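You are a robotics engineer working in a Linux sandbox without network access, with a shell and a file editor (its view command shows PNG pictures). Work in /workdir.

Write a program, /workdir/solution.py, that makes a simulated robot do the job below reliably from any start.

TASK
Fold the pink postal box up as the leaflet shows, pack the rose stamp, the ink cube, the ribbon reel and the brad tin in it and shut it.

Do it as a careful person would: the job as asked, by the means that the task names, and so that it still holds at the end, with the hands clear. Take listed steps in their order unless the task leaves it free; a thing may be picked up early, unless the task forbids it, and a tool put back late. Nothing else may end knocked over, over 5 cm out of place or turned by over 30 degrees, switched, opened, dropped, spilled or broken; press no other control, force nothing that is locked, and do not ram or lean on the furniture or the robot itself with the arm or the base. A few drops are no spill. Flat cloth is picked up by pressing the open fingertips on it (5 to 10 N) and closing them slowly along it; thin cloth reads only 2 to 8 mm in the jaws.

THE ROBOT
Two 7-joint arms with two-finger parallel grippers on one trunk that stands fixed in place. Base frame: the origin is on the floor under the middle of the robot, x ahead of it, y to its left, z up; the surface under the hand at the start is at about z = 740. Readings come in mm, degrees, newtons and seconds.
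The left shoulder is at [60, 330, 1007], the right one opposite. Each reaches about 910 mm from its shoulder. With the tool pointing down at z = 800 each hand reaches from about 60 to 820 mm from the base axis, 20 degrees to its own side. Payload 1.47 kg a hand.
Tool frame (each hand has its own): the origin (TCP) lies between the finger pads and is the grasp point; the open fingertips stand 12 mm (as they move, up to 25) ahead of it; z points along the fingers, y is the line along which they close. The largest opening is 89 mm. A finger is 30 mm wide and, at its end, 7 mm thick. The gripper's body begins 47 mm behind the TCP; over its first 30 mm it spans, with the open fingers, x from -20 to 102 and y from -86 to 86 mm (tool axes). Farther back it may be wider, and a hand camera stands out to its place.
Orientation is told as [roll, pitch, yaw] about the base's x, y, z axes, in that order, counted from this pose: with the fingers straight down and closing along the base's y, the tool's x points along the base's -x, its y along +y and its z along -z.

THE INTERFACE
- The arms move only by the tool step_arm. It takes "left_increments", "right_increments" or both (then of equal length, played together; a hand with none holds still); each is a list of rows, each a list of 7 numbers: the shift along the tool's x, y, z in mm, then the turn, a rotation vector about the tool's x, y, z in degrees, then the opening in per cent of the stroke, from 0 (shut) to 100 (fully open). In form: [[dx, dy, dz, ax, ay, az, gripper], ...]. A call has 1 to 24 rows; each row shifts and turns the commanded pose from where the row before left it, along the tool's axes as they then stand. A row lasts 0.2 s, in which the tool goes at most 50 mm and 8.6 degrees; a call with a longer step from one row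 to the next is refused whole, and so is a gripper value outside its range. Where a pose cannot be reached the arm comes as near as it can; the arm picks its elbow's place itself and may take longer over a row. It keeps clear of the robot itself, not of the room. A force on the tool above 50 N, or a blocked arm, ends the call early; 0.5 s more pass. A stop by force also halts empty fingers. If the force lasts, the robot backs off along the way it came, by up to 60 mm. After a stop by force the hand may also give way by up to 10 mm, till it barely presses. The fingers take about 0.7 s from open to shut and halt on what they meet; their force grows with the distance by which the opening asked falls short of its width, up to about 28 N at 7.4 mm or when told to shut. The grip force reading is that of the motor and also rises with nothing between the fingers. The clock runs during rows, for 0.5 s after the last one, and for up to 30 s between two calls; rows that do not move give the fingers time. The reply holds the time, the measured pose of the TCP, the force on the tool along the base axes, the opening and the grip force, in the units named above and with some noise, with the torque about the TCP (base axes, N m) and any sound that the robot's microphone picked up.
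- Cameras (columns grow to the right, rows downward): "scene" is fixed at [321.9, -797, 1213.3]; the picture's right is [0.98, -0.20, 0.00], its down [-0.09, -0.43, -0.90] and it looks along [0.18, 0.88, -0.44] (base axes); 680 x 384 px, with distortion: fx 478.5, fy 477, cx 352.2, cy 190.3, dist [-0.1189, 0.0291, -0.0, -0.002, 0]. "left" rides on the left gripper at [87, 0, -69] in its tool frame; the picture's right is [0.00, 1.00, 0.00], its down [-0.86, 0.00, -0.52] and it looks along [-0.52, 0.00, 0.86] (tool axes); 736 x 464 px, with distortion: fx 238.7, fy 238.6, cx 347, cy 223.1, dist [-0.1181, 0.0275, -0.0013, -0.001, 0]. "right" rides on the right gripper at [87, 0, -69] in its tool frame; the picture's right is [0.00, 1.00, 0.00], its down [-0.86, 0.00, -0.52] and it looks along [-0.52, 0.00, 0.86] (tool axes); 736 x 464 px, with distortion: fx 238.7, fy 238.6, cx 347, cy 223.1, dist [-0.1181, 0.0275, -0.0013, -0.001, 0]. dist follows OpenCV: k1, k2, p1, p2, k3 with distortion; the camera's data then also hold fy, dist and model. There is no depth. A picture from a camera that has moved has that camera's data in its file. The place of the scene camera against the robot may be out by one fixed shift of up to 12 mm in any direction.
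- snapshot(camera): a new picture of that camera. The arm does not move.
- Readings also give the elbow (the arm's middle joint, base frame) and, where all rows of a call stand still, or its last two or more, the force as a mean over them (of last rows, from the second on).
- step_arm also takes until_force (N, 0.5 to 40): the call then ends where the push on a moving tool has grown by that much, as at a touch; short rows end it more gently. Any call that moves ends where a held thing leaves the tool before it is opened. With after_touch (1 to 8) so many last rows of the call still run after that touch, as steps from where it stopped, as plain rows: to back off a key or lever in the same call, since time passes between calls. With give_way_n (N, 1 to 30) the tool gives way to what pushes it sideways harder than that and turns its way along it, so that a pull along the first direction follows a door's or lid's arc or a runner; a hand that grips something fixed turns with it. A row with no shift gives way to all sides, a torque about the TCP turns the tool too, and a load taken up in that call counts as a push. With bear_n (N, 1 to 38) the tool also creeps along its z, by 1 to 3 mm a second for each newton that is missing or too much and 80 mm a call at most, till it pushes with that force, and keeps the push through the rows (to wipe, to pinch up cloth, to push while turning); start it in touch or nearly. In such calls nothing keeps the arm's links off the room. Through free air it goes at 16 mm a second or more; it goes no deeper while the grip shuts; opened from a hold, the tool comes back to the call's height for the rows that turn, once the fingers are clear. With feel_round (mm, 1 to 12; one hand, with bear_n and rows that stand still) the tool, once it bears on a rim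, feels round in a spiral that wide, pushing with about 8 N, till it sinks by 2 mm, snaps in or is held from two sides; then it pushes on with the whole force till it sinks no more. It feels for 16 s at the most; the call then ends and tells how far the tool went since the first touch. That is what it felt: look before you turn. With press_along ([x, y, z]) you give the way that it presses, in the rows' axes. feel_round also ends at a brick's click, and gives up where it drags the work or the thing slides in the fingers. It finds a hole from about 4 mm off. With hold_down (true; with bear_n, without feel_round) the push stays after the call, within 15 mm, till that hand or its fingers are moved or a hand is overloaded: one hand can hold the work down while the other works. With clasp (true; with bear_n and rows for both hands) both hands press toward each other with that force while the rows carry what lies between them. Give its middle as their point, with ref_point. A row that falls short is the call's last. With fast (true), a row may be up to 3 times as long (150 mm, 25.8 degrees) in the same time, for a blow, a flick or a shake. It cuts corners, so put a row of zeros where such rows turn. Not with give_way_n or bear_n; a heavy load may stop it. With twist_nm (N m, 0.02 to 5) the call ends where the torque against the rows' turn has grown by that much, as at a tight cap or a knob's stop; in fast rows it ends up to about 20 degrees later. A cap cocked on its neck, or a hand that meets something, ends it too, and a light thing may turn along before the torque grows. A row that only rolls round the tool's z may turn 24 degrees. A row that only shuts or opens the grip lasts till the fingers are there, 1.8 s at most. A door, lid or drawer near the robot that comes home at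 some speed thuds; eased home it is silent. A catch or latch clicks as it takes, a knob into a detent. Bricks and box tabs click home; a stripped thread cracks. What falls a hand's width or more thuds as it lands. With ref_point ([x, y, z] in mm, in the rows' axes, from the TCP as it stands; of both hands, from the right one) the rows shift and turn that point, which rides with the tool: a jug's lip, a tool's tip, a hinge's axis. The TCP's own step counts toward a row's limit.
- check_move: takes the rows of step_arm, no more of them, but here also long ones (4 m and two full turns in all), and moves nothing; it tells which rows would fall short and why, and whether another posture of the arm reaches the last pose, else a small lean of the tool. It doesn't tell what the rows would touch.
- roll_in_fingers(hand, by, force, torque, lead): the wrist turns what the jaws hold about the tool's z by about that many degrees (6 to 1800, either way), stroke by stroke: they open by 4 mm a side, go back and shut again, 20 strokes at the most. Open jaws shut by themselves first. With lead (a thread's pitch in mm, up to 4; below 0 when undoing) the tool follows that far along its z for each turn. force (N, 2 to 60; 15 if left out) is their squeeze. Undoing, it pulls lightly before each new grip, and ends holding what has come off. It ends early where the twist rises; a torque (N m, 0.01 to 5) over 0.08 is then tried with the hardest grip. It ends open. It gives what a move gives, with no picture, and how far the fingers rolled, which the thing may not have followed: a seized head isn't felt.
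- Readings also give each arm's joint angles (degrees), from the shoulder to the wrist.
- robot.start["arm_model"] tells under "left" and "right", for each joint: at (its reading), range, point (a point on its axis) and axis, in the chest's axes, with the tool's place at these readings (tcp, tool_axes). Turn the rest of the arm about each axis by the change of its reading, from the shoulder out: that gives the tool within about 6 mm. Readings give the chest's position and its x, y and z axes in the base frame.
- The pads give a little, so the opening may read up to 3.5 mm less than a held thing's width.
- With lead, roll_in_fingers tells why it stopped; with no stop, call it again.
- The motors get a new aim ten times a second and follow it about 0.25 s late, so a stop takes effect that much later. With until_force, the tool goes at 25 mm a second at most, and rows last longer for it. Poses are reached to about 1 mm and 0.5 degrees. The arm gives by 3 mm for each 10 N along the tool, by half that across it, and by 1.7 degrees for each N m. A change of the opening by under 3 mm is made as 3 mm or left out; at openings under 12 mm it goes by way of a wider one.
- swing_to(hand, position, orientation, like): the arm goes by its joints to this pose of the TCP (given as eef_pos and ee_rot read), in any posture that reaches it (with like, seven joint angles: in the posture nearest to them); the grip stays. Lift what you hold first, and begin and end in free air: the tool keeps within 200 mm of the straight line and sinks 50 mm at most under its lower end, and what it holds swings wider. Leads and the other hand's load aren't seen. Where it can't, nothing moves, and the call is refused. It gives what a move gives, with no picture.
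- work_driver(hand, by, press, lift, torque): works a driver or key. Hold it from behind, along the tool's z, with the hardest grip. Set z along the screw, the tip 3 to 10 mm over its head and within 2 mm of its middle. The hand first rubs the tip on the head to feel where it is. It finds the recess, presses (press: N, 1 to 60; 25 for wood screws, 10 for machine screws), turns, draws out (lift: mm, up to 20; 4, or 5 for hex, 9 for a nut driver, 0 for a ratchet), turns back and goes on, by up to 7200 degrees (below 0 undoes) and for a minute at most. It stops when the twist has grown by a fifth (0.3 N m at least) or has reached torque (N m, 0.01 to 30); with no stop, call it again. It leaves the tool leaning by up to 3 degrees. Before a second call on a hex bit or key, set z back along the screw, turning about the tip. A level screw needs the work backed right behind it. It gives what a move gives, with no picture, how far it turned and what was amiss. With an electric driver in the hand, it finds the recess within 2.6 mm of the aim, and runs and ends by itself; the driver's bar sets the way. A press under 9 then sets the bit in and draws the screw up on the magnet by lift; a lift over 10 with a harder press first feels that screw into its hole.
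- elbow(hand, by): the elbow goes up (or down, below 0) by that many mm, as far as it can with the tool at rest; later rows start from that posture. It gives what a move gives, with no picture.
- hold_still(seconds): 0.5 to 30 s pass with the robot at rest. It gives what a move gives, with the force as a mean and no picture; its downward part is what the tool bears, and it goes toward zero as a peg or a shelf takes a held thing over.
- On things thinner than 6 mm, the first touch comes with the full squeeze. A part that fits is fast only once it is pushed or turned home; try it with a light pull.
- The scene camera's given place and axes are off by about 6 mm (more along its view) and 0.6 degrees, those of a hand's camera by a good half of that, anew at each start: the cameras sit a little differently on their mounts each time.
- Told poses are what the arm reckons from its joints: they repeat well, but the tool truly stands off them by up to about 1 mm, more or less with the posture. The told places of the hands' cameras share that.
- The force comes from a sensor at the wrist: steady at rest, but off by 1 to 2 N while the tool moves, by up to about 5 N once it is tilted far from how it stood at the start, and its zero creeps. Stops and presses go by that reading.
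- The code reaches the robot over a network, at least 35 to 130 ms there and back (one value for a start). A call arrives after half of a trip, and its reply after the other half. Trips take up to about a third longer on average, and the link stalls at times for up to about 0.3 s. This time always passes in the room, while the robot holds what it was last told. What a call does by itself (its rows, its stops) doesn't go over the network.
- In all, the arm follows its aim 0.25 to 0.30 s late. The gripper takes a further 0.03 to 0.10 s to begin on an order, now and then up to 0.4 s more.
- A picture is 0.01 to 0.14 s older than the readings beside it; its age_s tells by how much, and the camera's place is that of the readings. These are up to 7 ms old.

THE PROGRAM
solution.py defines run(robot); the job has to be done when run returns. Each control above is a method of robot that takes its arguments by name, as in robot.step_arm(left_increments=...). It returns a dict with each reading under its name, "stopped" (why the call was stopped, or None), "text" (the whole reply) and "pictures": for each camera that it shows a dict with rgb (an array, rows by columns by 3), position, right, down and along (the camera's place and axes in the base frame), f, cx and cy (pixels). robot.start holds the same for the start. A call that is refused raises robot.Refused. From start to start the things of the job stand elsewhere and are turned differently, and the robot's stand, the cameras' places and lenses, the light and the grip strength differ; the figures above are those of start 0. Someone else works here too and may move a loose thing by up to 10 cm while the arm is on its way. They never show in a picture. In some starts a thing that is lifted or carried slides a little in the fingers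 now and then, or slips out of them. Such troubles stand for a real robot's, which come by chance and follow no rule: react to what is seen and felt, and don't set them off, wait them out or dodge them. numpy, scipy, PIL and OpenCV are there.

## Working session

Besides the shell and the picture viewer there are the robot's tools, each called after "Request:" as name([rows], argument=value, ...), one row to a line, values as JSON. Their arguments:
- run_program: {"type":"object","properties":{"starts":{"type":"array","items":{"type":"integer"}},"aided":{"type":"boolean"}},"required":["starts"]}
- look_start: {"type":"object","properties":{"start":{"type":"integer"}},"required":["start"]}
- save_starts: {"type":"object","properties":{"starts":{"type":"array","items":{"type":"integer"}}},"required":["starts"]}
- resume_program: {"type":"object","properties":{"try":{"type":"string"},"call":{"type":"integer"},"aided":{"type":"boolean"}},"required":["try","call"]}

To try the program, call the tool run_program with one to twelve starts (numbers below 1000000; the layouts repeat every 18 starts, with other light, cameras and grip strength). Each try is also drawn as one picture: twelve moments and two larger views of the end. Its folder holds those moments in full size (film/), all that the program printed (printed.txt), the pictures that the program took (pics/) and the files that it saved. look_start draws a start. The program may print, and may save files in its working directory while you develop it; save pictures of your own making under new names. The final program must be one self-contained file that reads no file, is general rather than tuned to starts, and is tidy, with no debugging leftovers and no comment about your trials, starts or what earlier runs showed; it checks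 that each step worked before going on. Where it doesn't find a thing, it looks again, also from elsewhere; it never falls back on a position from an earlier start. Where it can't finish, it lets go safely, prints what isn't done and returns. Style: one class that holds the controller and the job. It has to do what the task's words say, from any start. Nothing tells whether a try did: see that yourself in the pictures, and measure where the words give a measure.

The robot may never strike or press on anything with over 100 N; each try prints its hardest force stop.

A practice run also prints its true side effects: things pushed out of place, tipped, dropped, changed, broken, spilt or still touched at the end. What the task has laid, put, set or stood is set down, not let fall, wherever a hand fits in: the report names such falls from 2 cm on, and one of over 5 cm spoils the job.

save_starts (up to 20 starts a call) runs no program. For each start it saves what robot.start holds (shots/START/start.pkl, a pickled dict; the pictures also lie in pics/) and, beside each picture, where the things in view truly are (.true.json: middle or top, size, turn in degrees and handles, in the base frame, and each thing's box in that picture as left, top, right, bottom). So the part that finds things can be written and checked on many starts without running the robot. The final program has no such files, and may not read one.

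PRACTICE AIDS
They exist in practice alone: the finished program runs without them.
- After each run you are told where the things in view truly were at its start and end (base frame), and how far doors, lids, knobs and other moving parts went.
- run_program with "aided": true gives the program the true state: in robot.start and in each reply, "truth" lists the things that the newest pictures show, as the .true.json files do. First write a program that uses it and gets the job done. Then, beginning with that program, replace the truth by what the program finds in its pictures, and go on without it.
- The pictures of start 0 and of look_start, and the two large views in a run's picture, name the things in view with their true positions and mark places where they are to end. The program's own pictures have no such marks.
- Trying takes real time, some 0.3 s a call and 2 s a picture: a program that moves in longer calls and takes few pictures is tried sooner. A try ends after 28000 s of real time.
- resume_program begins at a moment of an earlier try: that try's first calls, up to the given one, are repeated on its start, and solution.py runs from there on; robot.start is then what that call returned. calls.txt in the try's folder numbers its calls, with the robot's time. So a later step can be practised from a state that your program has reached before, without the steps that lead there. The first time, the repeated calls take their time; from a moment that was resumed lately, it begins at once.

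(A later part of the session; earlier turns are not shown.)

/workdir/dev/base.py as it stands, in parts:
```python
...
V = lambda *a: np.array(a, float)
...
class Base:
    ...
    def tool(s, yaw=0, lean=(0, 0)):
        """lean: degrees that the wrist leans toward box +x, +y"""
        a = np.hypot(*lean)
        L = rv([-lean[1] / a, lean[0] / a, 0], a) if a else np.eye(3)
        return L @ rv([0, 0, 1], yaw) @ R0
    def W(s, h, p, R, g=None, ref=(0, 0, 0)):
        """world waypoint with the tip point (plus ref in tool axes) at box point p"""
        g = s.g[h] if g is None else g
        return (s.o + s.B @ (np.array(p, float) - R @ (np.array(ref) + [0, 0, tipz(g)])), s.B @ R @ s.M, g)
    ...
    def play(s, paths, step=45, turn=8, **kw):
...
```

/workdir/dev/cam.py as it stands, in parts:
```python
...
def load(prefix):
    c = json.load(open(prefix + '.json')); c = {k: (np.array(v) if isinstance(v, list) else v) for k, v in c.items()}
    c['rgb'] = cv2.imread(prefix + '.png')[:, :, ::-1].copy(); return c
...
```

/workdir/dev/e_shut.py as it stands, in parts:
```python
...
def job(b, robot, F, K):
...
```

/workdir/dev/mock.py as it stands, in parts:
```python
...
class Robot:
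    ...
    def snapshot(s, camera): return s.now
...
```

View /workdir/start0/pics/000_scene.png

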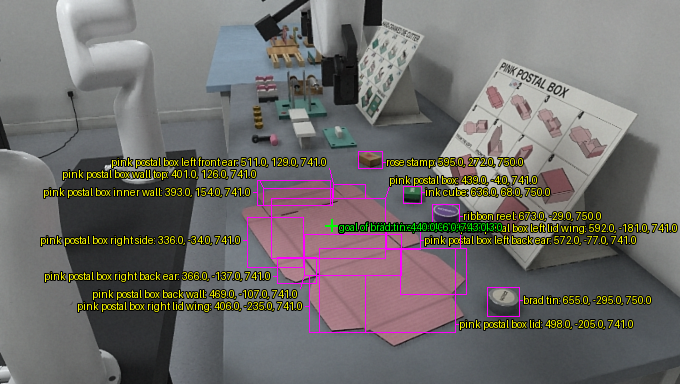

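View /workdir/pics/t.png

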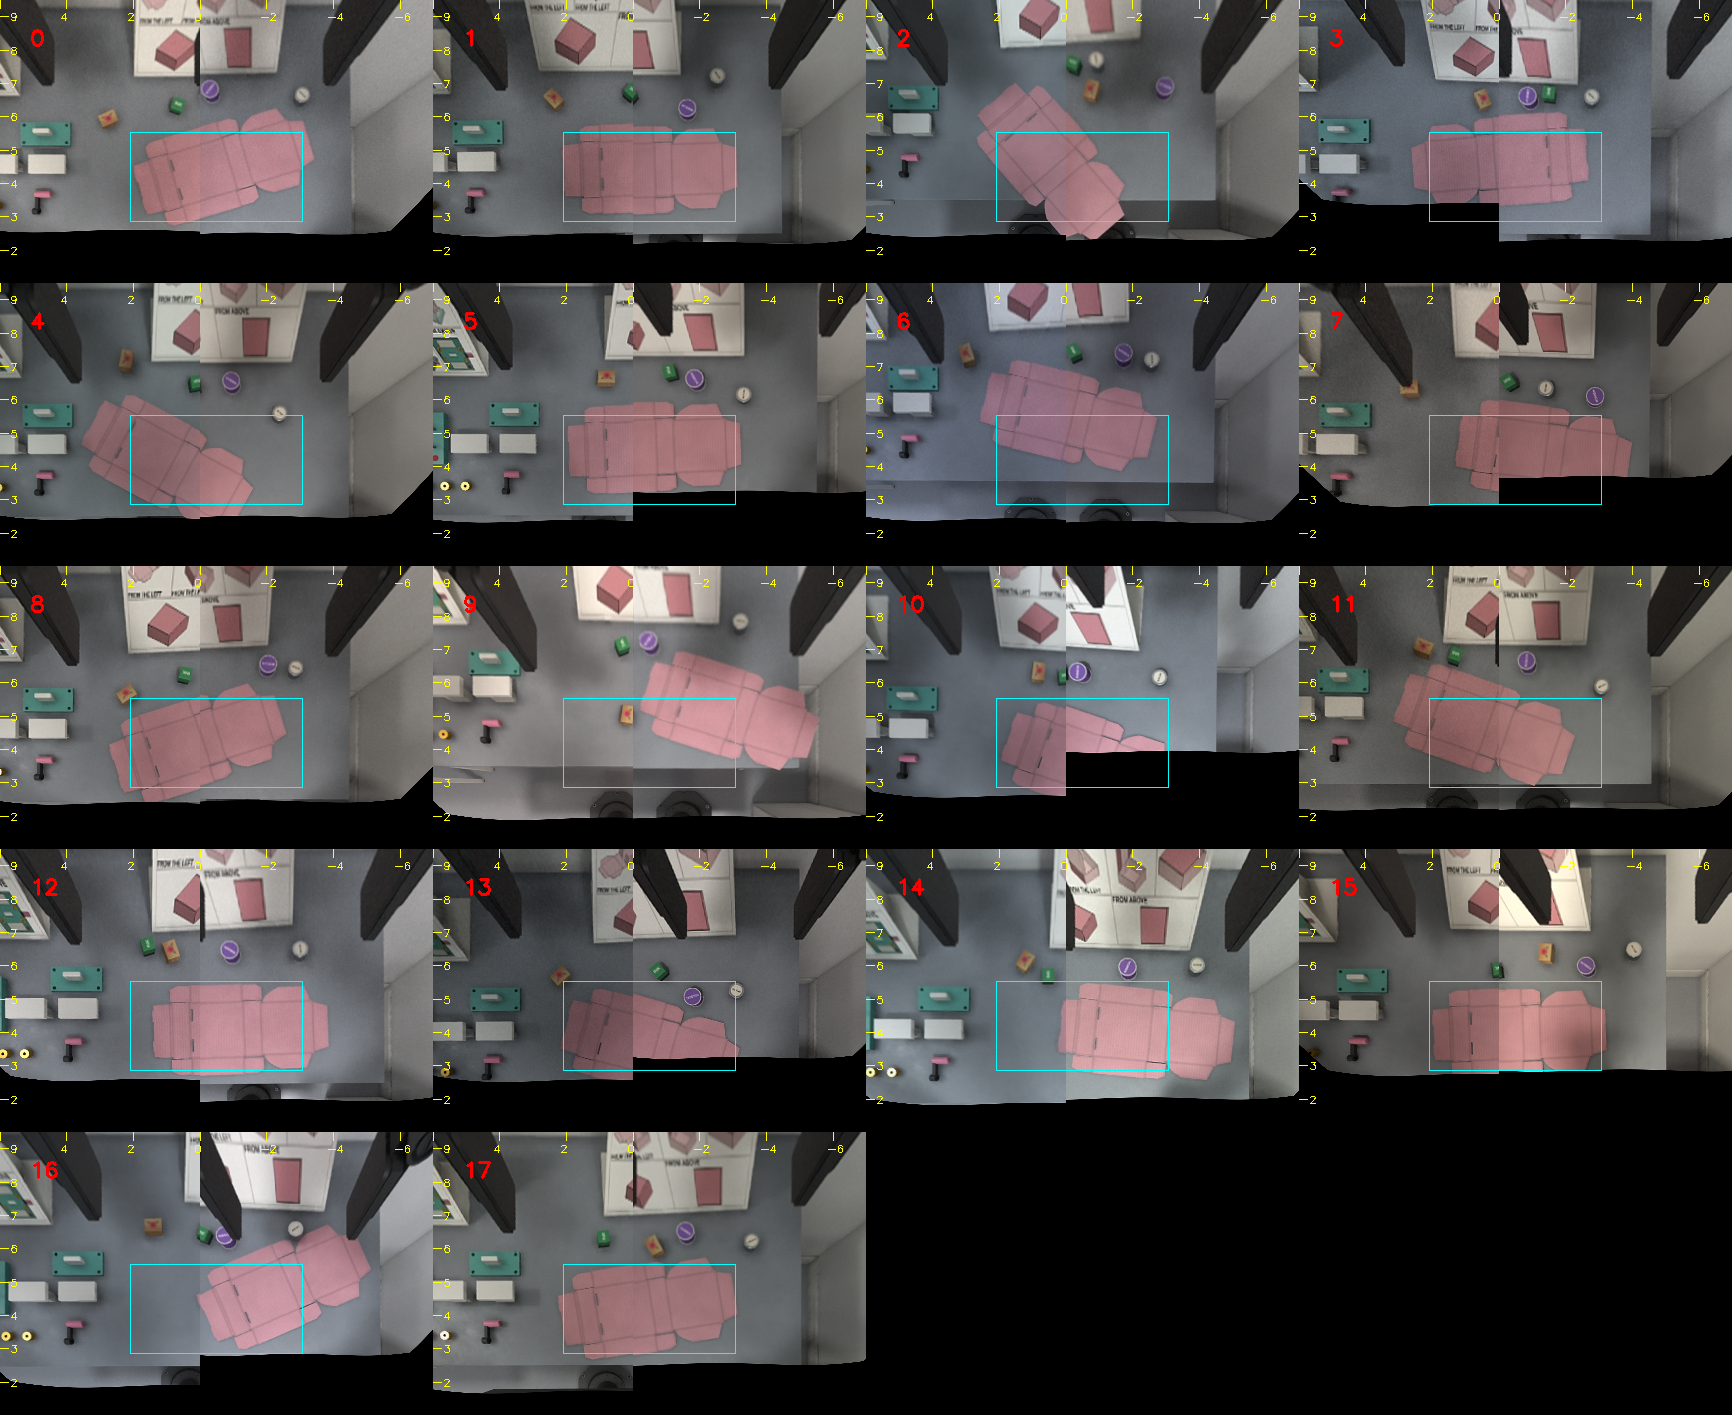

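```bash
cd /workdir; ls pics runs/059_start17 runs/059_start17/pics | head -90; cat runs/059_start17/printed.txt; cat dev/topw.py dev/reach.py dev/mock.py; python3 -c "
import pickle;s=pickle.load(open('shots/0/start.pkl','rb'));print(s['arm_model']);print(s['text'])"
```

```text
pics:
a.png
blank.png
flat0.png
grip.png
leaf.png
leaf2.png
scenes0.png
scenes1.png
t.png
t2.png
top.png

runs/059_start17:
calls.txt
film
film.png
pics
printed.txt
rec.pkl
solution.py

runs/059_start17/pics:
294_left.json
294_left.png
299_left.json
299_left.png
300_right.json
300_right.png
301_scene.json
301_scene.png
303_left.json
303_left.png
304_right.json
304_right.png
305_scene.json
305_scene.png
307_left.json
307_left.png
308_right.json
308_right.png
309_scene.json
309_scene.png
311_left.json
311_left.png
312_right.json
312_right.png
313_scene.json
313_scene.png
315_left.json
315_left.png
316_right.json
316_right.png
317_scene.json
317_scene.png
319_left.json
319_left.png
320_right.json
320_right.png
321_scene.json
321_scene.png
323_left.json
323_left.png
324_right.json
324_right.png
325_scene.json
325_scene.png
327_left.json
327_left.png
328_right.json
328_right.png
329_scene.json
329_scene.png
332_left.json
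332_left.png
333_right.json
333_right.png
334_scene.json
334_scene.png
337_left.json
337_left.png
338_right.json
338_right.png
339_scene.json
339_scene.png
342_left.json
342_left.png
343_right.json
343_right.png
344_scene.json
under t493 r tip[   0.5 -264.4   51. ] F[0.7 1.3 1.2] w0.0 oF[-0.5  0.3 -0.3] | bw=29 llw=86 ls=90 lf=65 rlw=89 rs=91 box 413,25,741 -171 t0
[121.0, -21.9, -107.9, 151.9, 83.0, 26.5, -60.4] [89.3, -88.3, -103.7, 127.7, -35.5, 59.8, 3.9]
115 t497 r tip[  0.9 -64.  103.4] F[ 0.3 -0.   2.8] w0.0 oF[-0.4  1.6 -0.6] | bw=90 llw=86 lid=19 lf=65 rlw=89 box 413,27,741 -171 t0
121 t499 r tip[  1.1 -76.1  72.1] F[ 1.3 -1.1  1.7] w82.9 oF[-0.5  2.2  0.1] | bw=90 llw=86 ls=90 lid=26 rlw=89 box 412,26,743 -171 t1
137 t501 r tip[  0.4 -65.2  66.7] F[ 0.9 -1.1  2.2] w80.6 oF[-0.6  2.   0.2] | bw=90 llw=86 ls=90 lid=42 rlw=89 box 412,27,741 -171 t0
155 t503 r tip[  0.2 -55.2  59.4] F[ 0.9 -0.3  1.7] w74.2 oF[-0.6  1.6 -0.1] | bw=90 llw=88 lid=62 lf=65 rlw=90 rs=91 box 412,27,741 -171 t0
F up t505 l tip[ -0.3  96.1 114.2] F[-0.4 -0.1  0.4] w0.0 oF[0.7 1.2 2. ] | bw=90 llw=88 ls=90 lid=60 lf=65 rlw=90 rs=91 box 411,34,741 -171 t0
tucked t507 l tip[ 0.8 68.7 91.9] F[-0.5  3.6  0.8] w0.0 oF[ 0.8 -0.5  3. ] | bw=84 llw=88 ls=90 lid=69 lf=105 rlw=90 rs=91 box 412,29,741 -171 t0
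167 t509 l tip[ 0.3 74.1 60. ] F[0.3 3.2 0. ] w0.0 oF[ 0.  -0.5  3.8] | bw=86 llw=88 ls=90 lid=80 lf=105 rlw=89 rs=91 box 413,25,741 -170 t0
F off t511 l tip[ -0.4 102.5 106.2] F[-0.5 -0.   0. ] w0.0 oF[ 0.5 -0.5  3.3] | bw=86 llw=88 ls=90 lid=80 lf=92 rlw=89 rs=91 box 413,25,741 -170 t0
181 t517 r tip[  0.7 -51.4  44.9] F[-0.   0.5  1.2] w69.4 oF[-0.4  0.5  0. ] | bw=90 llw=88 ls=90 lid=91 lf=89 rlw=89 rs=91 box 412,27,741 -170 t0
K off t519 r tip[ -0.  -99.6 114.3] F[0.4 0.4 0.1] w69.4 oF[-0.3  0.5 -0.3] | bw=88 llw=88 ls=90 lid=93 lf=87 rlw=89 rs=91 box 412,27,741 -170 t0
later t530 r tip[  0.2 -99.5 114.3] F[0.6 0.7 0. ] w69.4 oF[-0.2  0.3 -0.3] | bw=88 llw=88 ls=90 lid=93 lf=87 rlw=89 rs=91 box 412,27,741 -170 t0
import sys; sys.path.insert(0,'dev')
from cam import *; from reach import lay
W=[]
for k in range(18):
    cs=[load(f'shots/{k}/pics/000_{h}') for h in ('left','right')]
    ims=[ortho(c,(950,600,741),(0,-1,0),(-1,0,0),1300,850,3) for c in cs]
    im=np.where((np.arange(ims[0].shape[1])<200)[None,:,None],ims[0],ims[1]).copy()
    for x in range(200,950,100): cv2.line(im,(0,(950-x)//3),(8,(950-x)//3),(255,255,0)); cv2.putText(im,str(x//100),(10,(950-x)//3+4),0,.35,(255,255,0))
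    for y in range(-600,601,200): cv2.line(im,((600-y)//3,0),((600-y)//3,8),(255,255,0)); cv2.putText(im,str(y//100),((600-y)//3-6,20),0,.35,(255,255,0))
    P=lambda x,y:(int((600-y)/3),int((950-x)/3))
    cv2.rectangle(im,P(420+133,20+190),P(420-133,20-328),(0,255,255))
    cv2.putText(im,str(k),(30,45),0,.7,(255,0,0),2); W.append(im)
W+=[W[0]*0]*2
cv2.imwrite('pics/t.png',np.vstack([np.hstack(W[i:i+4]) for i in range(0,20,4)])[:,:,::-1])
for k,uv in [(9,(160,75)),(14,(150,100)),(7,(165,90))]:
    c=load(f'shots/{k}/pics/000_right'); d=ray(c,[uv])[0]; print(k,c['position']-d*c['position'][2]/d[2])
import json,glob,numpy as np,pickle
from scipy.spatial.transform import Rotation as Rot
def lay(k):
    T={}
    for f in glob.glob(f'/workdir/shots/{k}/pics/*.true.json'):
        j=json.load(open(f)); j=j if isinstance(j,list) else j.get('things',j.get('truth'))
        for t in j: T[t['name']]=t
    return T
if __name__=='__main__':
  P={'sideFar K':('K',(88,-50,1),(4,0)),'sideNear K':('K',(-88,-50,1),(-4,0)),'base F':('F',(0,25,3),(0,40)),'base K':('K',(0,-40,3),(0,-40)),'earFar F':('F',(105,125,20),(0,10)),'inner F':('F',(-30,195,1),(0,0)),'roll F':('F',(-30,50,70),(-15,0)),'top K':('K',(58,78,55),(0,-20)),'lid F':('F',(0,-160,3),(0,32)),'wingFar K':('K',(80,-240,1),(4,0)),'wingNear':('K',(-80,-240,1),(-4,0)),'flap K':('K',(0,-340,1),(0,0))}
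  print('  cx   cy yaw',*[n[:9].rjust(9) for n in P])
  for k in range(18):
    T=lay(k); b=T['pink postal box']; c=np.array(b['centre']); yaw=b['yaw']
    st=pickle.load(open(f'/workdir/shots/{k}/start.pkl','rb')); ch=np.array(st['chest position']); A=np.array(st['chest axes'])
    m=1 if np.cos(np.radians(yaw))<0 else -1
    B=Rot.from_euler('z',yaw-180*(m>0),degrees=True).as_matrix()@np.diag([1,m,1])
    o=[]
    for n,(h,p,l) in P.items():
        sh=ch+A.T@np.array([60,330*m*(1 if h=='F' else -1),0])
        a=np.hypot(*l); d=np.array([0,0,1.]) if not a else np.array([l[0]/a*np.sin(np.radians(a)),l[1]/a*np.sin(np.radians(a)),np.cos(np.radians(a))])
        w=np.array([c[0],c[1],740])+B@(np.array(p)+d*271)
        o.append(np.linalg.norm(w-sh))
    print(f'{k:2} {c[0]:.0f} {c[1]:4.0f} {(yaw-180*(m>0)+180)%360-180:3.0f}',*[f'{x:9.0f}' for x in o])
"""runs solution.py against ideal kinematics with random forces: catches coding errors only"""
import sys, json, pickle, glob, runpy, io, contextlib, os, numpy as np
from scipy.spatial.transform import Rotation as Rot
R0 = np.diag([-1., 1, -1])
class Robot:
    class Refused(Exception): pass
    def __init__(s, n):
        s.start = pickle.load(open(f'/workdir/shots/{n}/start.pkl', 'rb'))
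        T = {t['name']: t for f in glob.glob(f'/workdir/shots/{n}/pics/*.true.json') for t in json.load(open(f))['things']}
        s.start['truth'] = list(T.values()); s.now = dict(s.start); s.calls = 0; s.rng = np.random.default_rng(1)
    def step_arm(s, **k):
        s.calls += 1; s.now = dict(s.now)
        for h in ('left', 'right'):
            p = np.array(s.now[h + '_eef_pos'], float); R = Rot.from_euler('xyz', s.now[h + '_ee_rot'], degrees=True).as_matrix() @ R0
            rows = k.get(h + '_increments', [])
            assert len(rows) <= 24
            for r in rows:
                assert np.linalg.norm(r[:3]) <= 50.01 * (3 if k.get('fast') else 1) and np.linalg.norm(r[3:6]) <= (24 if np.hypot(r[3], r[4]) < 1e-3 else 8.6) and 0 <= r[6] <= 100, r
                p = p + R @ r[:3]; R = R @ Rot.from_rotvec(r[3:6], degrees=True).as_matrix(); s.now[h + '_grip_width'] = r[6] * .887
            s.now[h + '_eef_pos'] = list(p); s.now[h + '_ee_rot'] = list(Rot.from_matrix(R @ R0).as_euler('xyz', degrees=True))
            s.now[h + '_wrist_force'] = list(s.rng.choice([-6, 6], 3))
        s.now['t'] += .5 + .2 * max(len(k.get(h + '_increments', [])) for h in ('left', 'right')); s.now['stopped'] = None
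        return s.now
    def hold_still(s, seconds): s.now['t'] += seconds; return s.now
    def snapshot(s, camera): return s.now
r = Robot(int(sys.argv[1]) if len(sys.argv) > 1 else 0)
os.chdir('/tmp')
with contextlib.redirect_stdout(io.StringIO()) as o: runpy.run_path('/workdir/solution.py')['run'](r)
print('mock ok', r.calls, 'calls', round(r.now['t']), 's; last:', o.getvalue().splitlines()[-1][:60])
{'left': {'at': [66.79, -19.04, -42.62, 114.17, -12.94, 80.34, -151.99], 'range': [[-175.0, 175.0], [-116.0, 118.0], [-175.0, 175.0], [-3.0, 181.0], [-175.0, 175.0], [-95.0, 178.0], [-175.0, 175.0]], 'point': [[60.0, 330.0, 0.0], [60.0, 330.0, 0.0], [22.3, 417.8, 277.0], [69.4, 398.3, 289.6], [386.9, 249.3, 306.5], [386.9, 249.3, 306.5], [454.0, 213.6, 209.4]], 'axis': [[0.0, 0.0, -1.0], [0.9191, 0.3941, 0.0], [0.1286, -0.2998, -0.9453], [0.424, 0.8783, -0.2209], [-0.8705, 0.4625, 0.1681], [0.4691, 0.8831, -0.0002], [0.0004, 0.0, 1.0]], 'slides': [False, False, False, False, False, False, False], 'tcp': [453.9, 213.6, 59.6], 'tool_axes': [[-1.0, -0.0006, 0.0004], [-0.0006, 1.0, 0.0], [-0.0004, 0.0, -1.0]]}, 'right': {'at': [83.33, -18.35, -49.79, 115.3, -14.25, 77.19, -141.75], 'range': [[-175.0, 175.0], [-116.0, 118.0], [-175.0, 175.0], [-3.0, 181.0], [-175.0, 175.0], [-95.0, 178.0], [-175.0, 175.0]], 'point': [[60.0, -330.0, 0.0], [60.0, -330.0, 0.0], [49.3, -421.6, 278.1], [92.8, -394.3, 288.8], [380.0, -192.2, 286.0], [380.0, -192.2, 286.0], [439.7, -145.2, 189.0]], 'axis': [[0.0, 0.0, 1.0], [-0.9932, 0.1162, 0.0], [-0.0366, -0.3127, 0.9492], [-0.5571, 0.7949, 0.2404], [0.7657, 0.6037, -0.2219], [-0.6191, 0.7853, 0.0003], [-0.0003, 0.0002, -1.0]], 'slides': [False, False, False, False, False, False, False], 'tcp': [439.6, -145.1, 39.2], 'tool_axes': [[-1.0, 0.0001, 0.0003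], [0.0001, 1.0, 0.0002], [-0.0003, 0.0002, -1.0]]}}
t: 0.0
left_eef_pos: [453.8, 213.8, 1066.6]
left_ee_rot: [0.0, 0.0, 0.1]
left_wrist_force: [0.0, 0.0, 0.0]
left_moment: [0.0, 0.0, 0.0]
left_grip_width: 88.7
left_finger_force: 0.0
left_joint angles: [66.8, -19.0, -42.6, 114.2, -12.9, 80.3, -152.0]
left_elbow: [69.1, 397.9, 1297.1]
right_eef_pos: [439.5, -144.9, 1046.1]
right_ee_rot: [0.0, 0.0, 0.0]
right_wrist_force: [0.0, 0.0, 0.0]
right_moment: [0.0, 0.0, 0.0]
right_grip_width: 88.7
right_finger_force: 0.0
right_joint angles: [83.3, -18.4, -49.8, 115.3, -14.3, 77.2, -141.7]
right_elbow: [93.0, -394.2, 1295.9]
chest position: [-0.1, -0.1, 1006.9]
chest axes: [[1.0, 0.0004, 0.0], [-0.0004, 1.0, 0.0], [0.0, 0.0, 1.0]]
```

```bash
cd /workdir
ls runs/058_start17/pics runs/057_start17/pics runs/037_start17/pics runs/018_start0/pics runs/048_start17/pics runs/035_start17/pics| grep -v json | tr '\n' ' '; python3 - <<'E'
import pickle,numpy as np
np.set_printoptions(suppress=True,precision=2,linewidth=200)
for k in range(18):
    s=pickle.load(open(f'shots/{k}/start.pkl','rb'))
    print(k,np.array(s['chest position']),round(np.degrees(s['chest axes'][0][1]),2),*[np.round(s[h+x]).astype(int) for h in('left','right') for x in('_eef_pos','_ee_rot')],np.round(s['left_joint angles']).astype(int),np.round(s['pictures']['scene']['position']).astype(int))
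E
```

```text
runs/018_start0/pics: 000_left.png 000_right.png 000_scene.png 002_left.png  runs/035_start17/pics: 067_left.png  runs/037_start17/pics: 096_left.png 111_left.png 112_right.png 113_scene.png  runs/048_start17/pics: 113_right.png 117_right.png 121_right.png 124_left.png 125_right.png 126_scene.png 128_left.png 129_right.png 130_scene.png 133_right.png 136_scene.png 138_scene.png 142_right.png 146_right.png 149_scene.png 151_scene.png 155_right.png 158_right.png 162_left.png 163_right.png 164_scene.png 168_left.png 169_right.png 170_scene.png 173_left.png 174_right.png 175_scene.png  runs/057_start17/pics: 207_scene.png 208_right.png 213_left.png 214_right.png 215_scene.png 219_left.png 220_right.png 221_scene.png 225_right.png 229_left.png 230_right.png 231_scene.png 235_left.png 236_right.png 237_scene.png 240_left.png 241_right.png 242_scene.png 245_left.png 249_left.png 250_right.png 251_scene.png 253_left.png 254_right.png 255_scene.png 257_left.png 258_right.png 259_scene.png 262_left.png 263_right.png 264_scene.png 266_left.png 267_right.png 268_scene.png  runs/058_start17/pics: 244_left.png 246_scene.png 248_right.png 255_right.png 257_scene.png 259_left.png 266_left.png 268_scene.png 270_right.png 277_right.png 278_scene.png 280_right.png 287_right.png 289_left.png 290_right.png 291_scene.png 294_left.png 295_right.png 296_scene.png 298_left.png 299_right.png 300_scene.png 302_left.png 303_right.png 304_scene.png 306_left.png 307_right.png 308_scene.png 310_left.png 311_right.png 312_scene.png 314_left.png 315_right.png 316_scene.png 318_left.png 319_right.png 320_scene.png 322_left.png 323_right.png 324_scene.png 327_left.png 328_right.png 329_scene.png 332_left.png 333_right.png 334_scene.png 337_left.png 338_right.png 339_scene.png 341_left.png 342_right.png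 343_scene.png 0 [  -0.1   -0.1 1006.9] 0.02 [ 454  214 1067] [0 0 0] [ 440 -145 1046] [0 0 0] [  67  -19  -43  114  -13   80 -152] [ 322 -797 1213]
1 [   0.1    0.1 1007.2] 0.02 [ 434  160 1042] [0 0 0] [ 418 -198 1074] [0 0 0] [  40  -14  -14  118   -3   75 -153] [ 259 -774 1236]
2 [   0.     0.1 1006.9] 0.02 [ 440  146 1068] [0 0 0] [ 418 -198 1040] [0 0 0] [  46  -12  -18  112   -4   79 -151] [ 336  730 1178]
3 [  -0.1    0.1 1007. ] 0.02 [ 522   93 1023] [0 0 0] [ 424 -253 1061] [0 0 0] [   5    9   24   98   -4   74 -150] [  61 -697 1145]
4 [  -0.    0. 1007.] 0.02 [ 429  174 1033] [0 0 0] [ 437 -153 1039] [0 0 0] [  39  -16  -14  122   -4   74 -153] [ 113 -656 1132]
5 [  -0.2    0.  1007.1] 0.02 [ 432  165 1069] [0 0 0] [ 512 -335 1038] [0 0 0] [  52  -15  -24  115   -6   80 -150] [ -23  940 1108]
6 [  -0.     0.  1007.2] 0.02 [ 432  167 1049] [0 0 0] [ 425 -185 1052] [0 0 0] [  40  -15  -14  118   -4   76 -153] [ 227  700 1195]
7 [  -0.1    0.1 1007. ] 0.02 [453  94 977] [0 0 0] [ 542 -274  992] [0 0 0] [  28   -2    3  118    0   64 -149] [  74 -728 1216]
8 [  -0.     0.1 1007.2] 0.02 [ 426  180 1044] [0 0 0] [ 438 -151 1068] [0 0 0] [  39  -17  -15  121   -4   75 -154] [ -24 1029 1265]
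9 [   0.2   -0.  1007.1] 0.02 [ 384   75 1055] [0 0 0] [ 395 -242 1083] [0 0 0] [  40  -13   -2  116    0   77 -142] [ -72 -793 1236]
10 [  -0.1    0.  1007.1] 0.02 [ 451  104 1052] [0 0 0] [ 574 -320 1016] [0 0 0] [  28   -6    2  109    0   76 -150] [ 335  706 1135]
11 [   0.1    0.  1006.9] 0.02 [ 411  213 1044] [0 0 0] [ 419 -197 1074] [0 0 0] [  38  -22  -16  125   -6   76 -156] [ 116 -717 1048]
12 [  -0.     0.1 1007.1] 0.02 [ 436  156 1001] [0 0 0] [ 390 -249 1063] [0 0 0] [  49  -13  -22  124   -5   68 -151] [ 274 -824 1232]
13 [  -0.     0.  1007.1] 0.02 [ 447  120 1050] [0 0 0] [ 494 -315  976] [0 0 0] [  41   -8  -12  112   -2   76 -150] [  83  998 1271]
14 [   0.1   -0.  1006.9] 0.02 [ 384   75 1081] [0 0 0] [ 394 -244 1056] [0 0 0] [  37  -13    2  112    0   81 -142] [ 122 -944 1071]
15 [  -0.1   -0.1 1007. ] 0.0 [ 458   69 1028] [0 0 0] [ 476 -375 1049] [0 0 0] [  29   -1    4  108    0   73 -147] [ -67 -801 1068]
16 [   0.     0.1 1006.9] 0.02 [ 388   54 1082] [0 0 0] [ 453 -283  977] [0 0 0] [  36  -10    4  109    1   81 -140] [  82  572 1049]
17 [  -0.2   -0.1 1007. ] 0.02 [ 370  128 1079] [0 0 0] [ 447 -246 1061] [0 0 0] [  61  -23  -22  119   -9   82 -138] [ 275 -839 1191]
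```

View /workdir/pics/flat0.png

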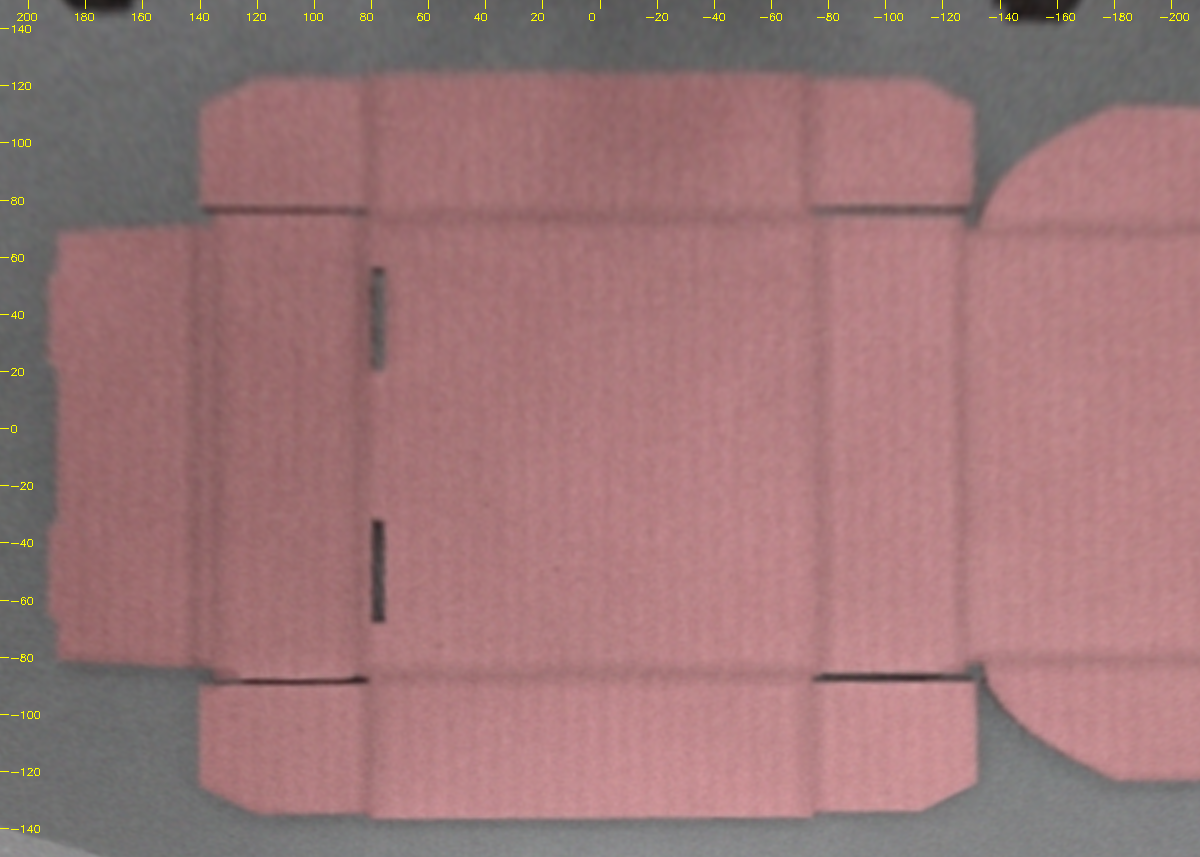

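```bash
cd /workdir; python3 - <<'E'
import cv2,numpy as np
fs=['035_start17/pics/067_left','037_start17/pics/111_left','057_start17/pics/219_left','058_start17/pics/287_right','059_start17/pics/342_left','059_start17/pics/343_right']
ims=[cv2.imread(f'runs/{f}.png') for f in fs]
cv2.imwrite('pics/t2.png',np.vstack([np.hstack(ims[i:i+2]) for i in (0,2,4)]))
E
cat shots/0/pics/000_left.true.json | head -c 2500
```

```text
{"time_s": 0.0, "things": [{"name": "pink postal box", "centre": [439.0, -4.0, 741.0], "size": [163.0, 163.0, 3.0], "yaw": -164.0, "tilt": 0, "foot_top_z": [740.0, 743.0], "box": [147, 59, 285, 191]}, {"name": "rose stamp", "centre": [595.0, 272.0, 750.0], "size": [50.0, 36.0, 21.0], "yaw": 115.0, "tilt": 0, "foot_top_z": [740.0, 761.0], "box": [364, 205, 395, 232]}, {"name": "pink postal box inside", "top": [440.0, -6.0, 743.0], "size": [136.0, 126.0], "yaw": -164.0}, {"name": "ink cube", "centre": [636.0, 68.0, 750.0], "size": [35.0, 35.0, 21.0], "yaw": -111.0, "tilt": 0, "foot_top_z": [740.0, 761.0], "box": [265, 224, 287, 246]}, {"name": "ribbon reel", "centre": [673.0, -29.0, 750.0], "size": [50.0, 50.0, 20.0], "yaw": 141.0, "tilt": 0, "foot_top_z": [740.0, 760.0], "box": [220, 236, 248, 262]}, {"name": "brad tin", "centre": [655.0, -295.0, 750.0], "size": [44.0, 44.0, 20.0], "yaw": -135.0, "tilt": 0, "foot_top_z": [740.0, 760.0], "box": [107, 229, 133, 251]}, {"name": "pink postal box back wall", "centre": [469.0, -107.0, 741.0], "moves": "turns", "axis": [-0.96, -0.28, 0.0], "pivot": [462.0, -83.0, 741.0], "now": -0.0, "shut_open": [90.0, 0.0], "box": [124, 98, 206, 198]}, {"name": "pink postal box right back ear", "centre": [366.0, -137.0, 741.0], "handles": [[377.0, -157.0, 741.0]], "moves": "turns", "axis": [-0.96, -0.28, 0.0], "pivot": [358.0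, -110.0, 741.0], "now": 0.0, "shut_open": [90.0, 0.0], "box": [107, 66, 153, 112]}, {"name": "pink postal box lid", "centre": [498.0, -205.0, 741.0], "moves": "turns", "axis": [-0.96, -0.28, 0.0], "pivot": [476.0, -132.0, 741.0], "now": 0.0, "shut_open": [90.0, 0.0], "box": [64, 111, 184, 215]}, {"name": "pink postal box right lid wing", "centre": [406.0, -235.0, 741.0], "handles": [[395.0, -251.0, 741.0]], "moves": "turns", "axis": [-0.28, 0.96, 0.0], "pivot": [424.0, -227.0, 741.0], "now": 0.0, "shut_open": [90.0, 0.0], "box": [51, 97, 127, 142]}, {"name": "pink postal box inner wall", "centre": [393.0, 154.0, 741.0], "handles": [[388.0, 170.0, 741.0]], "moves": "turns", "axis": [0.96, 0.28, 0.0], "pivot": [400.0, 129.0, 741.0], "now": -0.0, "shut_open": [90.0, 0.0], "box": [272, 40, 340, 154]}, {"name": "pink postal box left back ear", "centre": [572.0, -77.0, 741.0], "handles": [[568.0, -101.0, 741.0]], "moves": "turns", "axis": [-0.96, -0.28, 0.0], "pivot": [564.0, -49.0, 741.0], "now": 0.0, "shut_open": [90.0, 0.0], "box": [181, 191, 218, 216]}, {"name": "pink postal box right side", "centre": [336.0,
```

View /workdir/pics/t2.png

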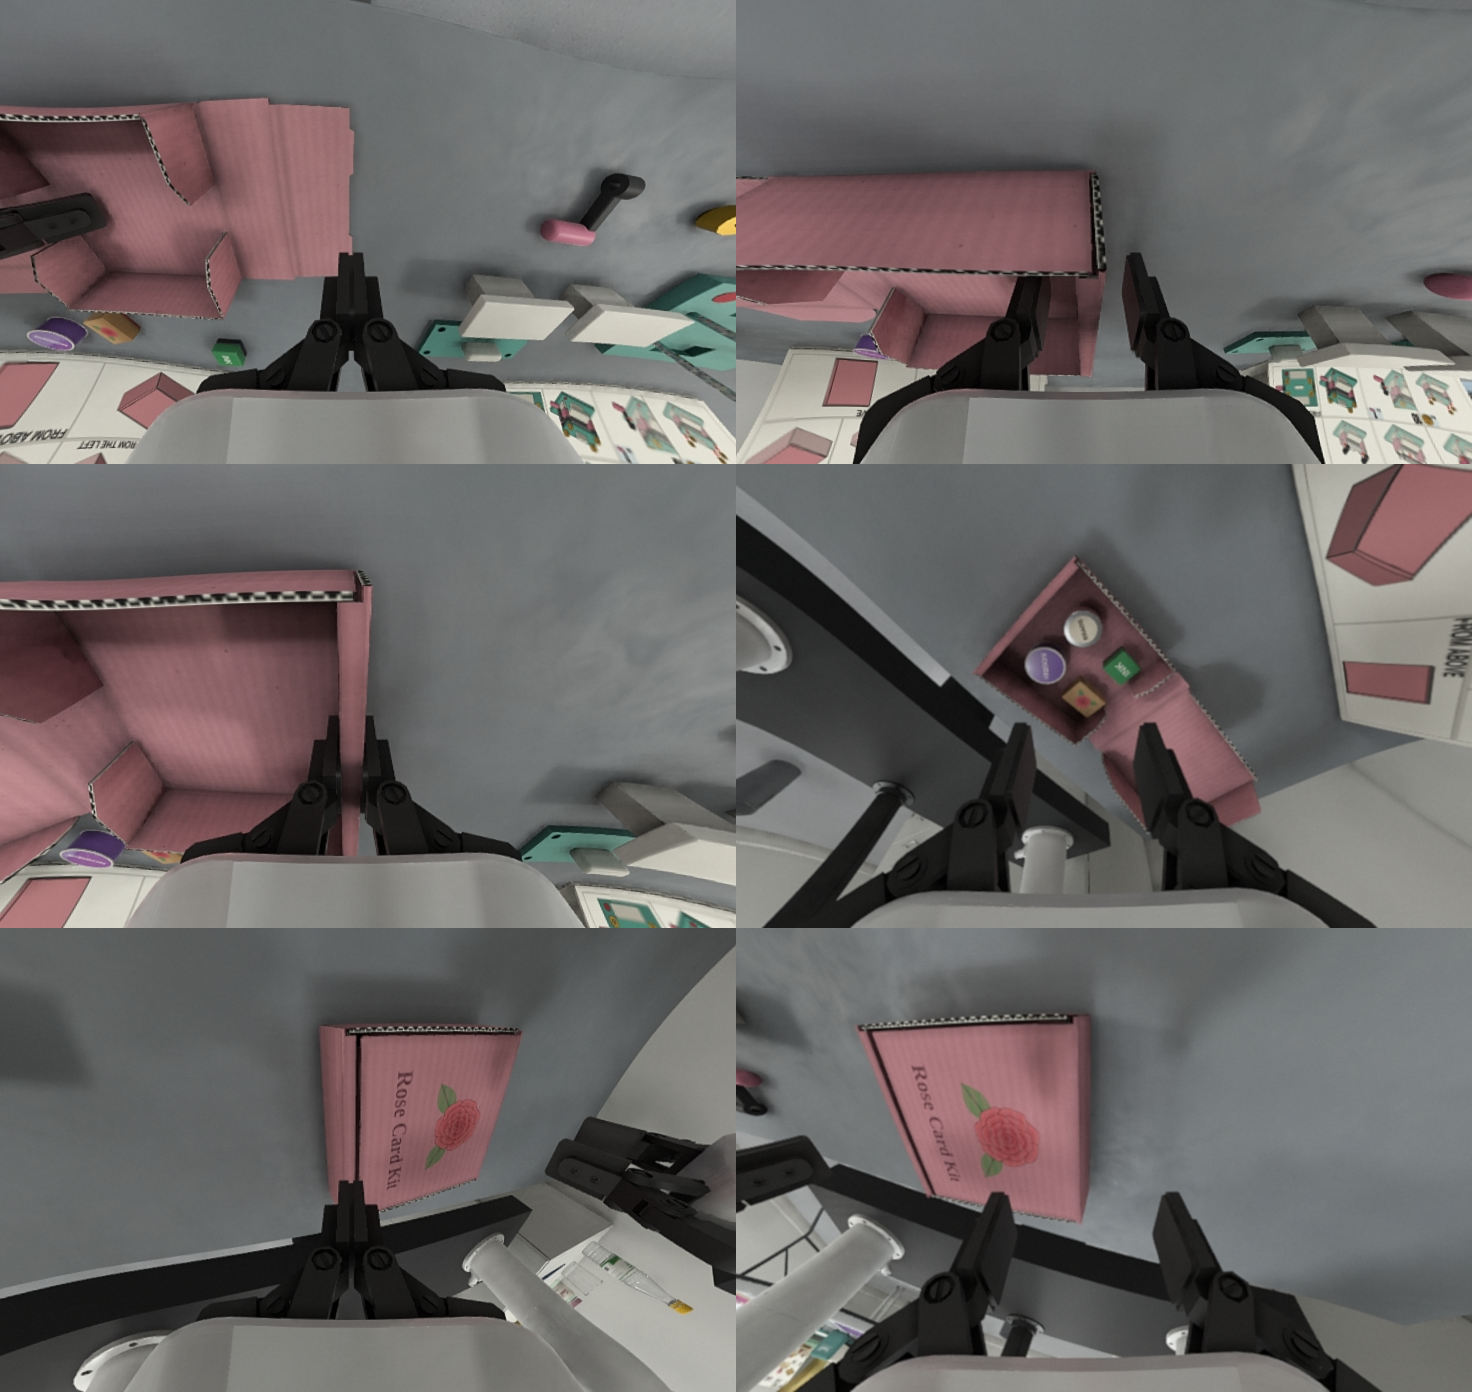

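```bash
mkdir -p /workdir/src; cd /workdir; cat > dev/e.py <<'E'
def job(b, robot, F, K):
    import pickle
    b.m = 1; b.M = np.eye(3); b.B = np.eye(3); b.o = V(0, 0, 740); views = []
    for p, yaw, lean in [((390, 170, 300), 0, (0, 0)), ((470, 190, 270), 90, (0, 0)), ((570, 150, 270), 180, (0, 0)), ((440, 110, 170), 180, (0, 0))]:
        b.play({h: [b.W(h, V(*p) * V(1, m, 1), b.tool(yaw * m), 0)] * 2 for h, m in (('left', 1), ('right', -1))})
        print(b.last['left_joint angles'], b.last['right_joint angles'])
        for h in ('left', 'right'):
            c = dict(robot.snapshot(camera=h)['pictures'][h]); c['hand'] = h; views.append(c)
    pickle.dump(views, open('views.pkl', 'wb'))
E
cat dev/base.py dev/e.py > solution.py
```

```text
(no output)
```

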